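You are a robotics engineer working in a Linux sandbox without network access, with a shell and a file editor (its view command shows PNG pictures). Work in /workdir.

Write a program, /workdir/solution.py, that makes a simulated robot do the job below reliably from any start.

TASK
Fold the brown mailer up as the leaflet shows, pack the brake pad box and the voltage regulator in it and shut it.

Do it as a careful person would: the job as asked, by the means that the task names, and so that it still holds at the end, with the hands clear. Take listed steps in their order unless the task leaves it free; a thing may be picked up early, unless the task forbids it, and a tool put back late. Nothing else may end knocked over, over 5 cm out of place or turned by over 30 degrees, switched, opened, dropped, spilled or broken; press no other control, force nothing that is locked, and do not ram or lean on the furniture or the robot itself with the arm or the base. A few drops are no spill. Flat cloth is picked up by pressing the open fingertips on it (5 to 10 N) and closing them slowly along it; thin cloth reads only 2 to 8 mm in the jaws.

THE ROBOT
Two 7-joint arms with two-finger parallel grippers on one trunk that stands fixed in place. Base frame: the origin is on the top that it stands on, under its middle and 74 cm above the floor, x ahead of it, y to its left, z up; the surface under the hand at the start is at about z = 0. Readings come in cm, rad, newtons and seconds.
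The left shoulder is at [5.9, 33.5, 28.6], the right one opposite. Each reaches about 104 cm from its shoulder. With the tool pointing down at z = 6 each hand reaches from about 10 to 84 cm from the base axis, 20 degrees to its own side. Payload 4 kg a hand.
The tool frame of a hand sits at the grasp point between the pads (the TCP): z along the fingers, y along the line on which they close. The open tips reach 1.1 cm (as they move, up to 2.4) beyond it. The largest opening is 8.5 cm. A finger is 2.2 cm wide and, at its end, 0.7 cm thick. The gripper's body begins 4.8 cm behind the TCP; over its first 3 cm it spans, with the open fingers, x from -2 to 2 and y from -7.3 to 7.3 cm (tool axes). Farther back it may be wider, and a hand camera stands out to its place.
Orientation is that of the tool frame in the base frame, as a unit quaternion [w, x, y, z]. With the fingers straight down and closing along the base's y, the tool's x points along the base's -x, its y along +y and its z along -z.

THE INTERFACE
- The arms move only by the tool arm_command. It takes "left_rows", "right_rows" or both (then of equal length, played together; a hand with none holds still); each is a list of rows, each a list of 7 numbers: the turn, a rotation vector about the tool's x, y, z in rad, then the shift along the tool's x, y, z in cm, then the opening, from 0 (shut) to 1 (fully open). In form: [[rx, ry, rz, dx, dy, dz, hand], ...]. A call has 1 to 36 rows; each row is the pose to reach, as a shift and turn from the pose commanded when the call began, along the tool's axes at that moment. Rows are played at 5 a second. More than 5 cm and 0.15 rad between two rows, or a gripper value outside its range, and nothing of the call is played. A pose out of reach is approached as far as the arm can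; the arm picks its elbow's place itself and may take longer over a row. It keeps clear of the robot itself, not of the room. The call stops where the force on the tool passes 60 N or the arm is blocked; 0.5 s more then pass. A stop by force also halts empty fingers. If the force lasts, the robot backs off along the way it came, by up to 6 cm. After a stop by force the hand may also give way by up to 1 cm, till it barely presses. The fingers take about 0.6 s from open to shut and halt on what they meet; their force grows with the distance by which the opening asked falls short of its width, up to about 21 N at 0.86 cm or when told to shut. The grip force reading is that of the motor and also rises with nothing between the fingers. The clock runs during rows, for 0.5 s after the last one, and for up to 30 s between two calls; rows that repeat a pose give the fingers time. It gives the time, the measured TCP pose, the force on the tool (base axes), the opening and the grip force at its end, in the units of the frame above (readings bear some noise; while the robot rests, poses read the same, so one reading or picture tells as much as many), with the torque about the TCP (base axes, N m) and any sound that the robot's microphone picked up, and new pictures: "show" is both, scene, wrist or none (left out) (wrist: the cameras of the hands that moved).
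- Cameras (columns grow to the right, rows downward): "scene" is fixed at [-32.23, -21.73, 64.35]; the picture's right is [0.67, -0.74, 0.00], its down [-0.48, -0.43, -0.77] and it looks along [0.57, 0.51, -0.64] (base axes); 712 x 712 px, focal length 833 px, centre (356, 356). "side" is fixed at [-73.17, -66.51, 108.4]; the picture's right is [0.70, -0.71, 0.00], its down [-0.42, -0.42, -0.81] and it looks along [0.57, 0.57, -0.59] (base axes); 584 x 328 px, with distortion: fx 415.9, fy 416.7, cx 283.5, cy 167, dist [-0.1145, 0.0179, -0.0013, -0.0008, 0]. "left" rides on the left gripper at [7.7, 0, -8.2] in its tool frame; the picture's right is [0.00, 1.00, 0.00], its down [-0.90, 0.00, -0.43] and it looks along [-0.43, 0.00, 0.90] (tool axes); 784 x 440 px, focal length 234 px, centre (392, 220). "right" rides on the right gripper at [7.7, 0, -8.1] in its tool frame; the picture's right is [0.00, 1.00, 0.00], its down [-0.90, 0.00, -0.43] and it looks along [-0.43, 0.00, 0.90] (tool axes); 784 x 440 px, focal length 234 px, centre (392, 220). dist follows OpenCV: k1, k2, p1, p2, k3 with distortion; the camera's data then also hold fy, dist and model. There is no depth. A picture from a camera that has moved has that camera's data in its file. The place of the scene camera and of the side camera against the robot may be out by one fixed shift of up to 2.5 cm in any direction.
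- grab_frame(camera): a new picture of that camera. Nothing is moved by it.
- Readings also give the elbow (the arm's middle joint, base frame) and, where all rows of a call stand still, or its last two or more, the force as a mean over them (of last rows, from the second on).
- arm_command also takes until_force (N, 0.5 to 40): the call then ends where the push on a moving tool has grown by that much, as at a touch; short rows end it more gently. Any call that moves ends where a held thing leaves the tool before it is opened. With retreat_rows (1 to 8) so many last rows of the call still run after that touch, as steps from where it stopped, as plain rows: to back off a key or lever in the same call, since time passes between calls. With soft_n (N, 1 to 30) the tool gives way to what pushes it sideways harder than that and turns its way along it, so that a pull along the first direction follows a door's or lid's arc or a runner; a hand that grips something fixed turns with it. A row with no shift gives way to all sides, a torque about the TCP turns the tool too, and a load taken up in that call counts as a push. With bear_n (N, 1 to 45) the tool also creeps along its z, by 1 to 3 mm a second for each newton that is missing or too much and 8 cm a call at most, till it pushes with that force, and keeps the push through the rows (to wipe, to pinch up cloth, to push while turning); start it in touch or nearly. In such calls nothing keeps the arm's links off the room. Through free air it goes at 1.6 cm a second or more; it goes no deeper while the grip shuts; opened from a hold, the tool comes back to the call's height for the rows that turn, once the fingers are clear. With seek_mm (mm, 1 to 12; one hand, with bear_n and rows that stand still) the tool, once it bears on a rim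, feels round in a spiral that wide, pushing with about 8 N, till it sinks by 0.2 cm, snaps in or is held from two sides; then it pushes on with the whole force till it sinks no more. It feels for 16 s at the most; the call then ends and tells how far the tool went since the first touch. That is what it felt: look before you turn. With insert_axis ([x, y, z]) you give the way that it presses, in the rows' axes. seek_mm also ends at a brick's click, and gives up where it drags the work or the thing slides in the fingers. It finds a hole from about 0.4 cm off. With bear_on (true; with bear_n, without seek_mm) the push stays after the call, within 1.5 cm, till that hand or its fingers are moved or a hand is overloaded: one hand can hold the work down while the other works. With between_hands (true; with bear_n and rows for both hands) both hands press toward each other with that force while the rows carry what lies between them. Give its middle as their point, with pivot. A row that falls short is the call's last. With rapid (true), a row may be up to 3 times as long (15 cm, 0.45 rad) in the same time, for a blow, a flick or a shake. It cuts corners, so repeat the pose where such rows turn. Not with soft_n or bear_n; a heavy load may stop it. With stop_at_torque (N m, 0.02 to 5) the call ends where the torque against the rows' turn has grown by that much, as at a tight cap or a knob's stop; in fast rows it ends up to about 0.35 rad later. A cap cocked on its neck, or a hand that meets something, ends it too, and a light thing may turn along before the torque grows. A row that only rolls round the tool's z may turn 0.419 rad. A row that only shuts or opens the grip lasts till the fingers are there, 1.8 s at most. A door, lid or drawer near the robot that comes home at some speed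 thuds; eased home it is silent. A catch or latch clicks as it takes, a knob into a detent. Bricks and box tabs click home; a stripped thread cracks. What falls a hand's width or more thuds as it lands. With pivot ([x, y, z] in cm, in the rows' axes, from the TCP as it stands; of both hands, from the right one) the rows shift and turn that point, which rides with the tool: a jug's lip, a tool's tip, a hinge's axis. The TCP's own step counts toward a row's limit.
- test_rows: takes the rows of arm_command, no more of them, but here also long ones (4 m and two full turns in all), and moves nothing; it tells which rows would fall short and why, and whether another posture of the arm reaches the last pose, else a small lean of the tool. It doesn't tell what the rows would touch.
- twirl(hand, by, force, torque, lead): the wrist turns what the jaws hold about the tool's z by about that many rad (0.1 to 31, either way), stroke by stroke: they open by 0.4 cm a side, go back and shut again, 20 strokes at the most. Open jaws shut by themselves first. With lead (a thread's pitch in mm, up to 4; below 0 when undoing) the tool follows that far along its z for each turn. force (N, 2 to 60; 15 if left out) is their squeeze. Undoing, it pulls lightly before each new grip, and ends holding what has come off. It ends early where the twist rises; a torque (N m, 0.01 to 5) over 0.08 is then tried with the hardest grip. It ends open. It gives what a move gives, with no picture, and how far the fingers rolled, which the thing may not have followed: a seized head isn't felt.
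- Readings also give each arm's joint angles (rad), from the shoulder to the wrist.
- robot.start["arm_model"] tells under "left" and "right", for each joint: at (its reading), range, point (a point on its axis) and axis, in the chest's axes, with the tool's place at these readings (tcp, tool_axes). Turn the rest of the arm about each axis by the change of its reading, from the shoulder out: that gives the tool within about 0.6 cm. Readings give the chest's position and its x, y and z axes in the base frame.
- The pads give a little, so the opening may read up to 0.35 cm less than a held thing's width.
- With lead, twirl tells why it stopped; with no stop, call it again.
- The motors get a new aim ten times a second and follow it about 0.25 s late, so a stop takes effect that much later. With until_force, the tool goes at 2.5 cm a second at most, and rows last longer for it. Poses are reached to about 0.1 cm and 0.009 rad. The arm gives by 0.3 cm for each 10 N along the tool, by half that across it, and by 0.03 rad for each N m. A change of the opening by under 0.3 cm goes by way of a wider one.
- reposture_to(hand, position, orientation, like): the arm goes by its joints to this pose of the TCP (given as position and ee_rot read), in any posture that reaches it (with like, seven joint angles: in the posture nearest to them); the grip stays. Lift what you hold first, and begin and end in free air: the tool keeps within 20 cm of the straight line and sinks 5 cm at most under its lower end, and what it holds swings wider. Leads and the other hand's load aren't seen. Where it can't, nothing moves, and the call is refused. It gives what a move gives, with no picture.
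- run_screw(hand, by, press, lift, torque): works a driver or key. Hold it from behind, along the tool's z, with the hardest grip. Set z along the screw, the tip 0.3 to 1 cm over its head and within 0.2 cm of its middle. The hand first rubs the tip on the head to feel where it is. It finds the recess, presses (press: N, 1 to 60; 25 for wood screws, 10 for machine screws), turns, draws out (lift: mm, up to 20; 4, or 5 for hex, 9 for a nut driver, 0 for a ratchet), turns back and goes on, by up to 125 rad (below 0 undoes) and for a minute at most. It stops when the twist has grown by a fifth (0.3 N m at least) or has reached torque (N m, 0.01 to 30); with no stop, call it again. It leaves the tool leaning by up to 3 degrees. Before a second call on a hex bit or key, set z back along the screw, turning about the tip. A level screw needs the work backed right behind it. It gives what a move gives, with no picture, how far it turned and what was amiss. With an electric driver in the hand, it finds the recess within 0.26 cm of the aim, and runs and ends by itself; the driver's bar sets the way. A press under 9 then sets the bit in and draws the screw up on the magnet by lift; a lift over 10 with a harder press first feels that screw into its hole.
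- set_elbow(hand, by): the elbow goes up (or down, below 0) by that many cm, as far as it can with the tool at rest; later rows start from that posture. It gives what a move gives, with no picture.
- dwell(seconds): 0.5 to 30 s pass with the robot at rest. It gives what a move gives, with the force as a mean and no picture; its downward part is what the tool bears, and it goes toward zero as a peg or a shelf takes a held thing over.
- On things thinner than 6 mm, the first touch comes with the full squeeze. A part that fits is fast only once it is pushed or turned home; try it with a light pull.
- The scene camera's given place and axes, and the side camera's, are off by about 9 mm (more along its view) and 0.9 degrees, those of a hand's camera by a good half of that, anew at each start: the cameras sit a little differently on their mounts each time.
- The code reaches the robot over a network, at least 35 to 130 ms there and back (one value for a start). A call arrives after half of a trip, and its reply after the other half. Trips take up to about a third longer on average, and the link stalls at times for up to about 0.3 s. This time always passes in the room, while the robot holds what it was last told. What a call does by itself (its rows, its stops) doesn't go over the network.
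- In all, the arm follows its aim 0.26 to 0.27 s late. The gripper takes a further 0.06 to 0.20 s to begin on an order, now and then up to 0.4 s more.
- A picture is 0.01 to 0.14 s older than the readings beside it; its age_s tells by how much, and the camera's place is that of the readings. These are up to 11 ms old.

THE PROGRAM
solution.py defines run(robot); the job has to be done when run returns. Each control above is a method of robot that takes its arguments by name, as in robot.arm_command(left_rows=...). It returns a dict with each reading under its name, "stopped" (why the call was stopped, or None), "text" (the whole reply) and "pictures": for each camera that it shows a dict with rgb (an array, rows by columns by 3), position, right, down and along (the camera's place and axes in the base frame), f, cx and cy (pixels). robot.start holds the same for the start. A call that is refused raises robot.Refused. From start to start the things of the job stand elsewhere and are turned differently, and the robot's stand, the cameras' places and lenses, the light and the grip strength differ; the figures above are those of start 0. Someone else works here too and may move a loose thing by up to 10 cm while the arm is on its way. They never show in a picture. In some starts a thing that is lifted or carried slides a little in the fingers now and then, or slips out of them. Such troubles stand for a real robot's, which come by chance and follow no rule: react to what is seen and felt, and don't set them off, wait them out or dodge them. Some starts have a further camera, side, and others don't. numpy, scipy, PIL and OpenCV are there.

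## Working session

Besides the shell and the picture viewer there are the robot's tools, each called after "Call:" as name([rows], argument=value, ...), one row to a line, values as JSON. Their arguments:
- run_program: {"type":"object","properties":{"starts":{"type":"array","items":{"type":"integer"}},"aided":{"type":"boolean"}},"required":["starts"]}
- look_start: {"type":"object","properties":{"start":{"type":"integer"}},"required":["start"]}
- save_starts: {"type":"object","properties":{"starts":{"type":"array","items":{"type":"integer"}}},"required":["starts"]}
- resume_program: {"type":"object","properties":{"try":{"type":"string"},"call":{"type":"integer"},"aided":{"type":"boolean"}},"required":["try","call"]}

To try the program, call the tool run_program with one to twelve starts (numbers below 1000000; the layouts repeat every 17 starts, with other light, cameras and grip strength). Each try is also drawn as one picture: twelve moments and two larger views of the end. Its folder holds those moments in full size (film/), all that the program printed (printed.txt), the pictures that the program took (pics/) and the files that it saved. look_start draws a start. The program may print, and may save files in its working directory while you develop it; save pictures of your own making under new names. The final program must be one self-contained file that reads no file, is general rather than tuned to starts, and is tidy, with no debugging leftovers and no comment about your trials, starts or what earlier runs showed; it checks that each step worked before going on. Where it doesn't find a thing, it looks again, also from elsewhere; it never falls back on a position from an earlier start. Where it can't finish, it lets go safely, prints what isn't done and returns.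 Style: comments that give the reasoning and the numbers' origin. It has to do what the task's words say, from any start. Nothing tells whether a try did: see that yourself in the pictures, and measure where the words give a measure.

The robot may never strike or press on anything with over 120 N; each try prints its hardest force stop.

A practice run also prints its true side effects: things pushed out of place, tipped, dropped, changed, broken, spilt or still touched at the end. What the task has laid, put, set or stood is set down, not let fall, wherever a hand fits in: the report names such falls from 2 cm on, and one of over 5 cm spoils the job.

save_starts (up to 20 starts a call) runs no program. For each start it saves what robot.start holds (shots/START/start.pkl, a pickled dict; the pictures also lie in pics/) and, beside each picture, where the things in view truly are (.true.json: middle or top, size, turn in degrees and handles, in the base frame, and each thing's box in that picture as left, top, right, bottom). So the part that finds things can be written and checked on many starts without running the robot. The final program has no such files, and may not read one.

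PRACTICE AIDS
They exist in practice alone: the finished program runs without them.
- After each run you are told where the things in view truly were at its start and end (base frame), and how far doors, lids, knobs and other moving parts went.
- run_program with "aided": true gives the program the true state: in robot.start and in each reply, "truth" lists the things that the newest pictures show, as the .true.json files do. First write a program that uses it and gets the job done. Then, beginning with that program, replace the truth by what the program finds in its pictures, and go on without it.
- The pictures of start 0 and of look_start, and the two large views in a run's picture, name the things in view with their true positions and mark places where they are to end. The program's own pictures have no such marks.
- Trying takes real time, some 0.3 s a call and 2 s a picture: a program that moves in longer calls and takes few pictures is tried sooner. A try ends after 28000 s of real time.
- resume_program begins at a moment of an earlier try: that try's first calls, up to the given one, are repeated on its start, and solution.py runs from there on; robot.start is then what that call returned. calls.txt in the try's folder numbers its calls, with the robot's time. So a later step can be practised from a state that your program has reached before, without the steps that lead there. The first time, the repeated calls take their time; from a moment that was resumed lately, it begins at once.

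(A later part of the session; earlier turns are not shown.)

```bash
cd /workdir/dev && ls && wc -l core.py sight.py paths.py steps.py dbg.py && cat steps.py
```

```text
B
L
LS
V
VL
core.py
core_v1.py
dbg.py
dbg_v1.py
dv.py
e1.py
e2.py
e3.py
e4.py
ed.py
lay.py
lib0.py
m1.py
m2.py
mock.py
paths.py
poses.npy
sight.py
steps.py
steps_v1.py
t1.py
t2.py
t3.py
vt.py
  312 core.py
  333 sight.py
  131 paths.py
  593 steps.py
  137 dbg.py
 1506 total


# ---------------------------------------------------------------------------------------------------------------
# The job.

TRIES = 4


class Item:
    def __init__(self, name, hand, length, width, matcher):
        self.name, self.hand, self.length, self.width, self.matcher = name, hand, length, width, matcher
        self.place = self.spot = None


def require(condition, otherwise):
    if not condition:
        raise Trouble(otherwise)


class Job:
    def __init__(self, robot):
        self.bot = Robot(robot)
        self.cameras = {"scene": Camera(1.5, 0.02), "left": Camera(0.5, 0.01), "right": Camera(0.5, 0.01)}
        self.state = dict(dict.fromkeys(CREASES, 0.0), x=18, y=30, yaw=0)
        self.items = [Item("voltage regulator", "left", 6.8, 4.4, regulator_match),
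                      Item("brake pad box", "right", 8.5, 4.8, brake_box_match)]
        self.holds = {}
        self.work = self.leaflet = None

    @property
    def box(self):
        return Place(self.state["x"], self.state["y"], self.state["yaw"])

    # Looking.

    def view(self, camera):
        picture = self.bot.io.grab_frame(camera=camera)["pictures"][camera]
        return View(picture, self.cameras[camera], np.vstack([TRUNK, *map(self.bot.balls, HANDS)]))

    def views_from(self, hand, stations):
        poses = [Pose([x, y, 20], down(side), OPEN) for x, y, side in stations]
        self.bot.travel(hand, poses)
        views = []
        for pose in poses:
            self.bot.move(hand, [pose, pose])
            views.append(self.view(hand))
        self.bot.park(hand)
        return views

    def overview(self):
        x, y = np.clip(self.box.x, 26, 32), self.box.y
        return (self.views_from("right", [(x - 4, min(y - 15, 22), -EY)]) + self.views_from("left", [(x + 4, y + 17, EY)])
                + [self.view("scene")])

    def look(self, views=None, **ranges):
        """Find the mailer anew; gives the state as seen. `ranges` are the creases whose angles are in doubt."""
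        views = views or [self.view(camera) for camera in self.cameras]
        doubt = {**dict.fromkeys(CREASES, 3), **dict.fromkeys(ranges, 10), "x": 2, "y": 2, "yaw": 6}
        seen, quality = fit_outline(views, search_angles(views, self.state, ranges), doubt)
        if quality < 0.7:
            other = search_place(views, self.state, 14, 40)
            other = fit_outline(views, search_angles(views, other, ranges), doubt)
            seen, quality = max((seen, quality), other, key=lambda fit: fit[1])
        require(quality > 0.3, "the mailer is not to be seen as it should be")
        self.state.update({k: seen[k] for k in ("x", "y", "yaw", *ranges)})
        return seen

    def survey(self):
        for hand in HANDS:
            self.bot.park(hand, OPEN)
        scene = self.view("scene")
        self.state = search_place([scene], self.state, 36, 60)
        y = self.state["y"]
        near = min(y, 25)
        right = self.views_from("right", [(22, near - 10, -EY), (22, near + 2, EY), (30, near - 28, -EX)])
        left = self.views_from("left", [(31, y + 18, -EX), (31, y + 6, -EY)])
        views = [scene] + right + left
        self.state = search_place(right + left, self.state, 8, 12)
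        self.state, quality = fit_outline(views, self.state, {"x": 3, "y": 3, "yaw": 10}, self.cameras.values())
        require(quality > 0.6, "the flat mailer is not to be seen")
        score, self.leaflet = find_leaflet(right + left, y)
        require(score > 0.4, "the leaflet is not to be seen")
        for item in self.items:
            score, item.place = find_item(right + left, item.matcher, (28, y + 20 * SIDE[item.hand]), 28)
            require(score > 0.36, f"the {item.name} is not to be seen")
        self.plan_places(views)

    def plan_places(self, views):
        points = grid((10, 50), (-35, 85), PITCH, 0.3)
        taken = np.float32(bare_table(views, points) < 0.4)
        taken = cv2.morphologyEx(taken, cv2.MORPH_OPEN, np.ones((5, 5)))
        for item in self.items:
            taken[(abs(item.place.local(points)) < [item.length / 2 + 1.6, item.width / 2 + 1.6, 1]).all(2)] = 0
        self.work = Place(28.3, 17.5, 0)
        crowded = mean_under(taken, rectangle(-5.8, 5.8, 3.8, 0)[0])
        for item in self.items:
            aside = SIDE[item.hand] * (points[..., 1] - self.work.y) - 29
            cost = 500 * crowded + np.hypot(points[..., 0] - 34, aside) + 100 * ((aside < 0) | (points[..., 0] < 30))
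            item.spot = Place(*points.reshape(-1, 3)[cost.argmin(), :2], 0)

    def clearance(self, pose):
        """Room between the hand and the robot's fixed parts or the leaflet, which leans back by 28 degrees."""
        balls = hand_balls(pose)
        x, y, z = self.leaflet.local(balls[:, :3]).T
        leaflet = np.max([z * sin(28) - x * cos(28), abs(y) - 22, z - 27], 0)
        trunk = (cdist(balls[:, :3], TRUNK[:, :3]) - TRUNK[:, 3]).min(1) - 1
        return (np.minimum(leaflet, trunk) - balls[:, 3]).min()

    def choose(self, hand, options):
        """The first of the lists of poses that the arm reaches well and freely, else the best."""
        def merit(poses):
            clear = min(1.5, *map(self.clearance, poses)) / 10
            return min(clear, self.bot.ways(hand, poses)[0][0]) if clear > -0.1 else clear - 1

        merits = []
        for poses in options:
            merits.append(merit(poses))
            if merits[-1] > 0.14:
                break
        return int(np.argmax(merits))

    # The two items.

    def spot_item(self, item, hand):
        """Find the item from the hand over it; where that fails, from higher up and from all round."""
        last = item.place
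        for shift in ((0, 0, 0), (5, 0, 9), (0, 8, 0), (0, -16, 0)):
            if any(shift):
                self.bot.move(hand, [self.bot.aim[hand].moved(vec(*shift))] * 3)
            score, place = find_item([self.view(hand)], item.matcher, last.o, 20 if any(shift) else 12)
            if score > (0.25 if np.linalg.norm(place.o - last.o) < 3 else 0.42):
                item.place = place
                return not any(shift) and np.linalg.norm(place.o - last.o) < 2 and abs(sin(place.yaw - last.yaw)) < 0.25
        item.place = None
        raise Trouble(f"the {item.name} is not to be seen")

    def search_item(self, item):
        y = self.work.y
        views = (self.views_from("right", [(24, y - 22, -EY), (26, y - 4, -EY)])
                 + self.views_from("left", [(33, y + 8, -EX), (31, y + 26, -EX)]))
        score, place = find_item(views, item.matcher, self.work.o, 40)
        require(score > 0.42, f"the {item.name} is not to be seen")
        item.place = place

    def pick(self, item, goals, leans):
        """Take the item so that it can be set at one of the goals. Gives the hand's pose there."""
        def route(grip, goal):
            low = item.place(grip)
            return [low.moved(9 * EZ, OPEN), low, low.moved(8 * EZ), goal.moved(8 * EZ), goal]

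        bot, hand = self.bot, item.hand
        if item.place is None:
            self.search_item(item)
        for _ in range(6):
            options = [(item_grip(item.width + 1.8, flip, lean), goal) for lean in leans for flip in (0, 180)
                       for goal in goals(lean)]
            grip, goal = options[self.choose(hand, [route(*option) for option in options])]
            bot.travel(hand, route(grip, goal))
            yaw = item.place.yaw
            if not self.spot_item(item, hand):
                continue
            low = item.place(Place(0, 0, 180 * (cos(item.place.yaw - yaw) < 0))(grip))
            bot.move(hand, [low.moved(7 * EZ)] * 3)
            bot.move(hand, low, 0.5, until_force=5)
            if bot.aim[hand].p[2] < low.p[2] + 0.4:
                bot.move(hand, [bot.aim[hand].moved(gap=0)] * 4, 1.5)
                if abs(bot.pose(hand).gap - item.width) < 0.4:
                    item.place = None
                    return goal
            self.let_go(hand, OPEN)
        raise Trouble(f"the {item.name} could not be gripped")

    def set_down(self, item, goal, height):
        bot, hand = self.bot, item.hand
        up = bot.aim[hand].moved(EZ * max(0, goal.p[2] + height - bot.aim[hand].p[2]))
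        bot.move(hand, [up, goal.moved(height * EZ), goal.moved(1.5 * EZ)], 2.5, holding=True)
        bot.move(hand, goal, 0.3, until_force=4)
        item.place = item.spot
        self.let_go(hand, item.width + 2)

    def set_aside(self, item, height=2.5):
        self.set_down(item, self.pick(item, lambda lean: [item.spot(item_grip(0, flip, lean)) for flip in (0, 180)],
                                      (0, 14, -14, 28, -28, 40)), height)

    def pack(self, item):
        bot, hand, side = self.bot, item.hand, SIDE[item.hand]
        self.release()
        grip, tilt = item_grip(0), turn(side * EX, 22)
        inside = Pose(vec(0.3, side * 1.5, CARD + 0.05) + tilt @ (grip.p + side * item.width / 2 * EY), tilt @ grip.R, 0)
        if item.place is None:
            self.search_item(item)
        if self.packed(item):
            return
        if np.linalg.norm(item.place.o - item.spot.o) > 12:
            self.set_aside(item, 9)
        self.pick(item, lambda lean: [self.box(inside)], [0])
        seat = self.seat(item)
        bot.move(hand, [bot.aim[hand].moved(10 * EZ)] + [self.box(inside).moved(9 * EZ)] * 3, 2.5, holding=True)
        self.look()
        goal = self.box(inside.moved((seat * (abs(seat) < 0.8) - self.seat(item, seat)) * EX))
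        bot.move(hand, [goal.moved(8 * EZ)] * 3, holding=True)
        bot.move(hand, goal, 0.5, until_force=4, holding=True)
        require(bot.aim[hand].p[2] < goal.p[2] + 2.6, f"the {item.name} does not go in")
        goal = bot.aim[hand]
        loose = goal.moved(side * 0.4 * goal.R[:, 1], item.width + 1.2)
        bot.move(hand, [goal.moved(gap=item.width - 0.5), loose, loose, loose, loose.back(9)], 1)
        item.place = Place(*self.box(vec(0.3, side * 3.6, 0))[:2], self.box.yaw)
        bot.move(hand, [item.place(item_grip(OPEN)).moved(vec(2, 0, 12))] * 3)
        self.spot_item(item, hand)
        bot.park(hand)
        require(self.packed(item), f"the {item.name} is not in the mailer")

    def packed(self, item):
        return (abs(self.box.local(item.place.o)) < [HALF_X - 1, HALF_Y - 1, 1]).all()

    def seat(self, item, otherwise=0):
        """How far the held item sits off the middle of the fingers, along its length."""
        view = self.view(item.hand).relative(self.bot.pose(item.hand), item_grip(0))
        score, place = find_item([view], item.matcher, (0, 0), 1)
        return place.x if score > 0.2 and abs(place.y) < 0.6 and abs(place.x) < 3 else otherwise

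    # Holding the mailer.

    def approach(self, hand, poses, **ranges):
        """Go to the first of the poses, which are in the mailer's frame, and see that it is still there."""
        for _ in range(3):
            before = self.box
            self.bot.travel(hand, before(poses))
            self.look(**ranges)
            for other, pose in self.holds.items():
                require(self.box(pose).distance(self.bot.pose(other)) < 2.5, "the mailer has moved under the hand")
            if np.linalg.norm(self.box(poses[0]).p - before(poses[0]).p) < 2.5:
                return self.bot.move(hand, self.box(poses[0]))
        raise Trouble("the mailer does not stay in its place")

    def bear(self, hand, pose, force):
        bot = self.bot
        bot.move(hand, pose.moved(0.4 * EZ), 0.5, until_force=6)
        require(bot.aim[hand].p[2] < pose.p[2] + 1.2, "something is in the way of the hand")
        bot.move(hand, [pose.moved(0.3 * EZ)] * 8, bear_n=force, bear_on=True, insert_axis=(pose.R.T @ -EZ).tolist())
        require(np.linalg.norm(bot.force(hand)) > force / 2, "the hand does not bear on the mailer")

    def hold(self, hand, pose, force):
        if hand not in self.holds or self.holds[hand].distance(pose) > 0:
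            self.release()
            self.approach(hand, [pose.moved(8 * EZ), pose])
            self.holds[hand] = pose
            self.bear(hand, self.box(pose), force)

    def release(self):
        for hand in self.holds:
            self.bot.lift(hand, 2)
            self.bot.park(hand)
        self.holds = {}

    def pinch(self, hand, pose):
        """Shut the fingers on one layer of card."""
        bot = self.bot
        bot.move(hand, [pose.moved(gap=bot.aim[hand].gap), pose.moved(gap=0.8)] + [pose.moved(gap=0)] * 3, 0.8)
        require(bot.pose(hand).gap > 0.12, "the fingers have missed the card")

    def let_go(self, hand, gap=4.0, back=3):
        a = self.bot.aim[hand].moved(gap=gap)
        self.bot.move(hand, [a, a, a, a.back(back)], 1.5)
        self.bot.park(hand)

    def draw_back(self):
        """Drag the flat blank away from the leaflet till a finger fits behind its far end."""
        def room():
            return -self.leaflet.local(self.box(PANELS["tuck"].corners))[:, 0].max()

        for _ in range(4):
            if room() > 2.6:
                return
            self.hold("right", leaning_hold(14.5), 12)
            self.bot.shift("right", -1.3 * (3.5 - room()) * EX, 0.5, bear_n=12,
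                           insert_axis=(self.bot.aim["right"].R.T @ -EZ).tolist())
            self.release()
            self.look()
        raise Trouble("the mailer's far end is too near the leaflet")

    def straighten(self):
        """Slide the mailer to the place of work by its front wall."""
        grip = tip_at([-HALF_X, -3.5, 3.5], down(-EY), 0)
        for _ in range(3):
            off = self.work.local(self.box.o)
            if -0.6 < off[0] < 1 and abs(off[1]) < 1.2 and abs(self.box.yaw - self.work.yaw) < 4:
                return
            self.release()
            self.approach("right", [grip.moved(5 * EZ, 4.5), grip])
            self.pinch("right", self.box(grip))
            self.bot.move("right", self.work(grip), 1.0, 0.06)
            self.state.update(x=self.work.x, y=self.work.y, yaw=self.work.yaw)
            self.let_go("right")
            self.look()
        raise Trouble("the mailer does not come to the place of work")

    # Folding.

    def raise_flap(self, hand, name, c, length, later, gap, slope, preload):
        def at(height, r, slope=slope, depth=0, roll=0, yaw=8):
            return self.box(c.push(np.degrees(height / length), r, gap, slope, depth, roll, yaw))

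        def push():
            return bot.force(hand) @ self.box.R @ c.out

        def catch_edge(force):
            c.hinge = hinge
            start = at(0, length + 0.9)
            bot.move(hand, [start.moved(1.8 * EZ), start.moved(1.1 * EZ), start.moved(0.6 * EZ)])
< truncated 65 characters >ce=3)
            c.hinge = c.hinge + (bot.aim[hand].p - start.p) * EZ
            bot.move(hand, [at(0, length + 0.8), at(0, length - 1.2)], 0.15, until_force=5)
            r = length + (bot.aim[hand].p - at(0, length).p) @ self.box.R @ c.out - 0.03 * force
            for _ in range(5):
                bot.move(hand, [at(0, r)] * 5, 0.2)
                if push() > force - 1.2:
                    break
                r -= 0.055 * (force - push())
            c.hinge = c.hinge + (bot.pose(hand).p - at(0, length).p) @ self.box.R @ c.out * c.out
            return r - (c.hinge - hinge) @ c.out

        def lift(r):
            top = at(1.9, r) if short else at(1.1, r, roll=20)
            bot.move(hand, [at(0.3, r), at(1.1, r), top], 0.4 if short else 0.25, 0.07)
            if push() < 3:
                return False
            if short:
                bot.move(hand, [at(2.7, r), at(3.4, r), at(1.5, length + 0.9), at(0.3, length + 0.9)], 0.4)
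            else:
                bot.move(hand, [at(1.5, r, 70, 0, 20, 0), at(1.7, r, 50, 0, 20, 0)], 0.25, 0.07)
            return True

        bot, hinge, short = self.bot, c.hinge, length <= WALL
        start = self.box.local(at(0, length + 0.9))
        self.approach(hand, [start.moved(8 * EZ), start] + later)
        if length * sin(self.state[name]) > 2:
            bot.move(hand, at(0.4, length + 0.9), 1.5)
        else:
            require(any(lift(catch_edge(preload + more)) for more in (0, 0, 2, -1, 3, 1)),
                    f"the edge of the {name} slips off the finger")
        if short:
            bot.move(hand, at(0.05, length + 0.9, yaw=0))
            bot.move(hand, [at(0.05, length - 0.5, yaw=0)] * 3
                     + [at(height, length - 0.5, depth=1, yaw=0) for height in (2, 3, 3.8)], 0.3)
        else:
            bot.move(hand, at(2.2, length - 0.2, 50, 0.7, 20, 0), 0.25, 0.07)
        c.hinge = c.hinge * [1, 1, 0] + hinge * EZ

    def back_wall(self):
        def plate(back, lid, slope, pull=0.0):
            return c.pinch(slope, 2.75, WALL * way(back) + (LID + pull) * way(lid) - (WALL + LID) * EX)

        def presser(angle):
            return self.box(Crease([HALF_X, -2, MID], EX, EX).poke(angle, 5.4, 66))

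        bot, far = self.bot, self.work
        near = Place(11, far.y, 0)
        c = Crease([HALF_X + WALL + LID, 0, MID], EX, -EY)
        self.draw_back()
        self.hold("right", leaning_hold(14.5), 25)
        later = near([plate(0, 0, 70), plate(70, 70, 72)]) + far([plate(110, 110, 95), plate(172, 110, 104)])
        self.raise_flap("left", "tuck", c, TUCK, [self.box.local(pose) for pose in later], 5.0, 84, 9)
        edge = TUCK - 0.65
        bot.move("left", self.box([c.push(angle, r, 5, slope) for angle, r, slope in (
            (42, edge - 0.1, 78), (48, edge - 0.1, 70), (56, edge - 0.2, 64), (72, edge - 0.5, 64), (80, 2.75, 64))]), 0.6)
        bot.move("left", self.box([c.push(80, 2.75, 3, 64), c.push(74, 2.75, 1, 68)] + [plate(0, 0, 70)] * 4), 0.35)
        require(bot.pose("left").gap > 0.12, "the tuck flap did not come up")

        c.hinge[0] = HALF_X + WALL + LID
        bot.lift("right", 2)
        bot.move("right", near(leaning_hold(-1, 20)).moved(2 * EZ))
        bot.move("left", near(plate(0, 0, 70)), 1.0, 0.06, holding=True)
        self.state.update(x=near.x, y=near.y, yaw=near.yaw, tuck=70)
        self.look()
        self.bear("right", self.box(leaning_hold(-1, 20)), 25)
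        pressed = bot.pose("right")
        bot.move("left", self.box([plate(a, a, max(66, a), np.interp(a, (30, 60), (0.5, 0.1)))
                                   for a in (0, 0, 0, 3, 6, *range(10, 75, 5))]), 1, holding=True)
        bot.move("left", self.box(plate(74, 74, 100)), 1, holding=True)
        bot.lift("right", 0.9)
        bot.move("right", pressed.moved(0.25 * EZ, OPEN))
        bot.move_both({"left": [far(plate(78, 78, 105).moved(2.5 * EX))],
                       "right": [far(leaning_hold(-1)).moved(0.25 * EZ)]}, 1.0, holding=True)
        self.bear("right", far(leaning_hold(-1)), 20)
        self.state.update({"x": far.x, "y": far.y, "yaw": far.yaw, "back wall": 70, "lid": 6, "tuck": 30})
        self.look(**{"back wall": (55, 85)})

        bot.move("left", self.box([plate(a, a, s) for a, s in ((80, 102), (90, 100), (100, 97), (112, 95))]), 1)
        bot.lift("right", 2)
        self.holds = {}
        a = bot.aim["right"]
        bot.move("right", [a.moved(vec(0, -20, 0), OPEN), Pose(a.p + vec(4, -24, 8), down(-EX), 0)])
        beside, above = presser(128).moved(vec(1, -22, 5)), presser(128).moved(vec(1, 0, 3))
        bot.travel("right", [beside, presser(128), presser(175)])
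        bot.move("left", self.box([plate(122, 122, 99), plate(132, 132, 104)]), 1, holding=True)
        bot.move("right", [above, presser(122)], 2)
        for pushed, back, lid in ((132, 131, 131), (148, 142, 127), (164, 152, 119), (180, 160, 112), (184, 162, 111)):
            bot.move_both({"left": [self.box(plate(back, lid, 104))], "right": [presser(pushed)]}, 0.3)
        bot.move_both({"left": self.box([plate(back, lid, 104) for back, lid in ((150, 117), (140, 120), (132, 116))]),
                       "right": [presser(angle) for angle in (158, 140, 120)]})
        bot.move("right", [above, beside], 2)
        bot.move("left", self.box([plate(120, 103, 96), plate(100, 83, 82), plate(83, 68, 74)]), 1)
        self.let_go("left", 3.5)
        bot.park("right")
        self.state.update({"back wall": 82, "lid": -19, "tuck": 4, "left back ear": -29, "right back ear": -29})

    def hold_floor(self, hand):
        self.straighten()
        spot, force = ([2.3, 7.5, CARD], 40) if hand == "left" else ([1.5, -7.5, CARD], 30)
        self.hold(hand, tip_at(spot, down(-EX), OPEN), force)

    def front_wall(self):
        def sweep():
            return [c.push(a, WALL - 0.1, 0, np.interp(a, (60, 150), (86, 64)), 1.0) for a in range(40, 181, 10)]

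        bot, c = self.bot, Crease([-HALF_X, -2.2, MID], -EX, -EX)
        self.hold("left", tip_at([2.3, 7.5, CARD], down(-EX), OPEN), 40)
        self.raise_flap("right", "front wall", c, WALL, sweep(), 0, 89, 11)
        path = self.box(sweep())
        bot.move("right", path[:8] + path[7:8] * 3, 0.7)
        require(bot.force("right") @ self.box.R @ c.out > 1, "the front wall has slipped off the finger")
        bot.move("right", path[8:] + path[-1:] * 4, 0.35)
        bot.move("right", path[:2:-1], 1.5)
        bot.shift("right", 8 * EZ)
        self.state.update({"front wall": 90, "left front ear": -40, "right front ear": -40})
        self.look(**{"front wall": (0, 110)})
        bot.park("right")
        require(self.state["front wall"] > 70, "the front wall does not stand")

    def double_over(self, hand, name, sweep, squeeze, leave):
        bot = self.bot
        bot.move(hand, self.box(sweep), 0.8)
        bot.move(hand, self.box(squeeze), 0.35)
        layers = bot.pose(hand).gap / CARD
        bot.move(hand, self.box(leave), 0.4)
        require(layers > 1.5, f"the {name} did not fold")
        self.state[name] = 90

    def ear(self, hand, end):
        name = f"{hand} {end} ear"
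        self.hold_floor(OTHER[hand])
        paths = ear_path(SIDE[hand], 1 if end == "back" else -1, 78 if name == "right front ear" else 30,
                         min(self.state[name], -10))
        self.approach(hand, [paths[0][0].moved(4 * EZ)] + sum(paths, []))
        self.double_over(hand, name, *paths)
        self.bot.park(hand)

    def side_wall(self, hand):
        bot, side = self.bot, SIDE[hand]
        if hand == "left":
            self.hold_floor("right")
        else:
            self.hold("left", tip_at([-0.2, 4.8, CARD + 0.2], turn(EY, 4) @ turn(EX, -10) @ down(EY), 0), 35)
        c = Crease([2.5, side * HALF_Y, MID], side * EY, -side * EY, side)
        tip_over = [astride(side, *a, shut=True) for a in ROLL[:2]]
        roll = [astride(side, *a) for a in ROLL[1:2] * 2 + ROLL[1:]]
        squeeze, top = (astride(side, (8.3, z), (9, z), shut=True) for z in (1.2, 6.7))
        if self.state[f"{hand} outer wall"] > 80:
            self.approach(hand, [roll[-1].moved(9 * EZ)] + roll[-1:])
            bot.move(hand, self.box(roll[-1].moved(0.3 * c.out)), 0.5)
        else:
            rising = rising_path(c, side) + tip_over
            self.raise_flap(hand, f"{hand} outer wall", c, SIDE_FLAP, rising + roll, 0, 90, 8.5)
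            bot.move(hand, self.box(rising), 0.8, 0.1)
            bot.move(hand, self.box(roll), 0.4)
        clicks, top = bot.clicks, self.box(top)
        bot.move(hand, [self.box(squeeze)] * 5, 0.3)
        layers = bot.pose(hand).gap / CARD
        loose = bot.aim[hand].moved(gap=1.8)
        bot.move(hand, [loose, loose, loose, loose.moved(7 * EZ)], 1)
        require(layers > 2, f"the {hand} side wall did not roll over")
        self.state.update({f"{hand} {part}": 90 for part in ("outer wall", "wall top", "inner wall")})
        self.state.update({"front wall": 85, "back wall": 84})
        bot.move(hand, [top.moved(1.5 * EZ)] * 2 + [top.moved(0.2 * EZ)], 0.5)
        for force, sway in ((30, 0), (42, 0), (42, 0.3), (42, 0.5)):
            pressed = bot.aim[hand]
            bot.move(hand, [pressed.moved(sway * sin(a) * self.box.R @ c.out) for a in range(0, 361, 45)], bear_n=force)
            if bot.clicks > clicks:
                break
        bot.lift(hand, 2)
        bot.park(hand)
        require(bot.clicks > clicks, f"the {hand} side wall's tab did not click home")

    def take_tuck(self, hand):
        """Pinch the tuck flap from the side, as it stands."""
        def grip():
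            back, lid, tuck = (self.state[name] for name in ranges)
            return tuck_grip(SIDE[hand], back + lid, tuck, back, 5.5)

        ranges = {"back wall": (80, 95), "lid": (-35, 70), "tuck": (-30, 80)}
        self.release()
        self.straighten()
        self.approach(hand, [grip().back(8), grip(), tuck_grip(SIDE[hand], 80, 0)] + sum(wing_path(SIDE[hand], 80), []),
                      **ranges)
        self.bot.move(hand, self.box(grip().back(6)))
        self.pinch(hand, self.box(grip()))

    def wings(self):
        bot = self.bot
        self.take_tuck("right")
        bot.move("right", self.box(tuck_grip(-1, 80, 0)), 1)
        self.state.update({"back wall": 88, "lid": -8, "tuck": 0})
        paths, grip = wing_path(1, 80), tuck_grip(1, 80, 0, gap=3)
        self.approach("left", sum(paths, []) + [grip, tuck_grip(1, 100, 45), tuck_grip(1, 120, 92)])
        self.double_over("left", "left wing", *paths)
        bot.move("left", self.box([grip.back(6.5), grip]), 1.5)
        self.pinch("left", self.box(grip))
        loose = bot.aim["right"].moved(gap=3)
        bot.move("right", [loose, loose, loose, loose.back(11)], 1.5)
        self.double_over("right", "right wing", *wing_path(-1, 80))
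        bot.park("right")

    def close_lid(self):
        bot = self.bot
        bot.move("left", self.box([tuck_grip(1, 80 + 42 * t, 90 * t, 90) for t in np.linspace(0, 1, 12)]), 1)
        self.state.update({"back wall": 90, "lid": 32, "tuck": 90})
        wide = fork(122, 5.5, 37, OPEN, 0.9)
        way_in = [fork(lid, 5.8, 43, 5.7) for lid in (124, 130, 140, 147, 151, 155)]
        over = [fork(lid, 5.8, angle, gap) for lid, angle, gap in (
            (159, 36, 5.7), (163, 25, 6.1), (167, 14, 7), (172, 5, 7.8), (179, -4, 7.8))]
        home = [over[-1].moved(2.5 * EZ), fork(180, 1.8, 0, 0, 3), fork(180, 1.8, 0, 0, 3), fork(180, 1.8, 0, 0, 0.3)]
        self.approach("right", [wide.back(5), wide] + way_in + over + home)
        box = self.box
        bot.move("right", box(wide), 0.7)
        bot.move("right", [box(fork(122, 5.5, 38, 7.1))] * 3, 1)
        loose = bot.aim["left"].moved(0.3 * box.R @ way(122), 0.8)
        bot.move("left", [loose] * 4, 1)
        bot.move("left", loose.back(8), 1)
        bot.move("left", box([prop(1.8, 12, 7), prop(1.8, 0.5, 3)]), 1.5)
        bot.move("left", box(prop(0, 0.5, 3)), 0.3)
        bot.move("right", [box(pose) for pose in way_in + over + home for _ in range(5)], 1)
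        bot.move("right", [box(home[-1])] * 8, bear_n=10)
        bot.lift("right", 8)
        bot.move("left", box([prop(1.8, 0.5, 3), prop(1.8, 12, 7)]), 1.5)
        bot.park("left")
        self.state.update({"lid": 90, "front wall": 87})
        self.look(lid=(20, 95))
        bot.park("right")
        require(self.state["lid"] > 82, "the lid has sprung open")

    def shut(self):
        self.wings()
        self.close_lid()

    def steps(self):
        """(what it is, how it is done, the creases that are in doubt if it fails)"""
        bent = (0, 100)
        steps = [("look at the table", self.survey, None)]
        steps += [(f"set the {item.name} aside", partial(self.set_aside, item), {}) for item in self.items]
        steps += [("fold up the back wall", self.back_wall, {"back wall": bent, "tuck": (0, 70)}),
                  ("fold up the front wall", self.front_wall, {"front wall": bent})]
        steps += [(f"fold in the {hand} {end} ear", partial(self.ear, hand, end), {f"{hand} {end} ear": (-50, 100)})
                  for hand in ("right", "left") for end in ("front", "back")]
        steps += [(f"roll over the {hand} side wall", partial(self.side_wall, hand), {f"{hand} outer wall": bent})
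                  for hand in HANDS]
        steps += [(f"pack the {item.name}", partial(self.pack, item), {}) for item in self.items]
        return steps + [("shut the lid", self.shut, {"lid": (-35, 95), "tuck": (-30, 95)})]

    def withdraw(self):
        """Let go safely: a held item is set down, and each hand backs out along its fingers, the holding one last."""
        bot = self.bot
        for item in sorted(self.items, key=lambda item: item.hand in self.holds):
            hand = item.hand
            with suppress(Trouble, bot.io.Refused):
                if bot.aim[hand].gap == 0 and bot.pose(hand).gap > 3:
                    self.set_down(item, item.spot(item_grip(0)), 10)
                elif bot.aim[hand].p[2] < PARK[hand][2] - 0.5:
                    gap = bot.pose(hand).gap
                    self.let_go(hand, min(OPEN, gap + 1.5) if gap > 0.12 else 0, 7)
            with suppress(Trouble, bot.io.Refused):
                bot.park(hand)
        self.holds = {}

    def attempt(self, name, step, doubts):
        for again in range(TRIES):
            try:
                if again and doubts is not None:
                    self.look(self.overview(), **doubts)
                step()
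                return True
            except (Trouble, self.bot.io.Refused) as trouble:
                print(f"Trying to {name}: {trouble}")
                self.withdraw()
        return False


def run(robot):
    job = Job(robot)
    steps = job.steps()
    while steps and job.attempt(*steps[0]):
        steps.pop(0)
    print("Not done: " + "; ".join(step[0] for step in steps) if steps else "The mailer is folded, packed and shut.")
```

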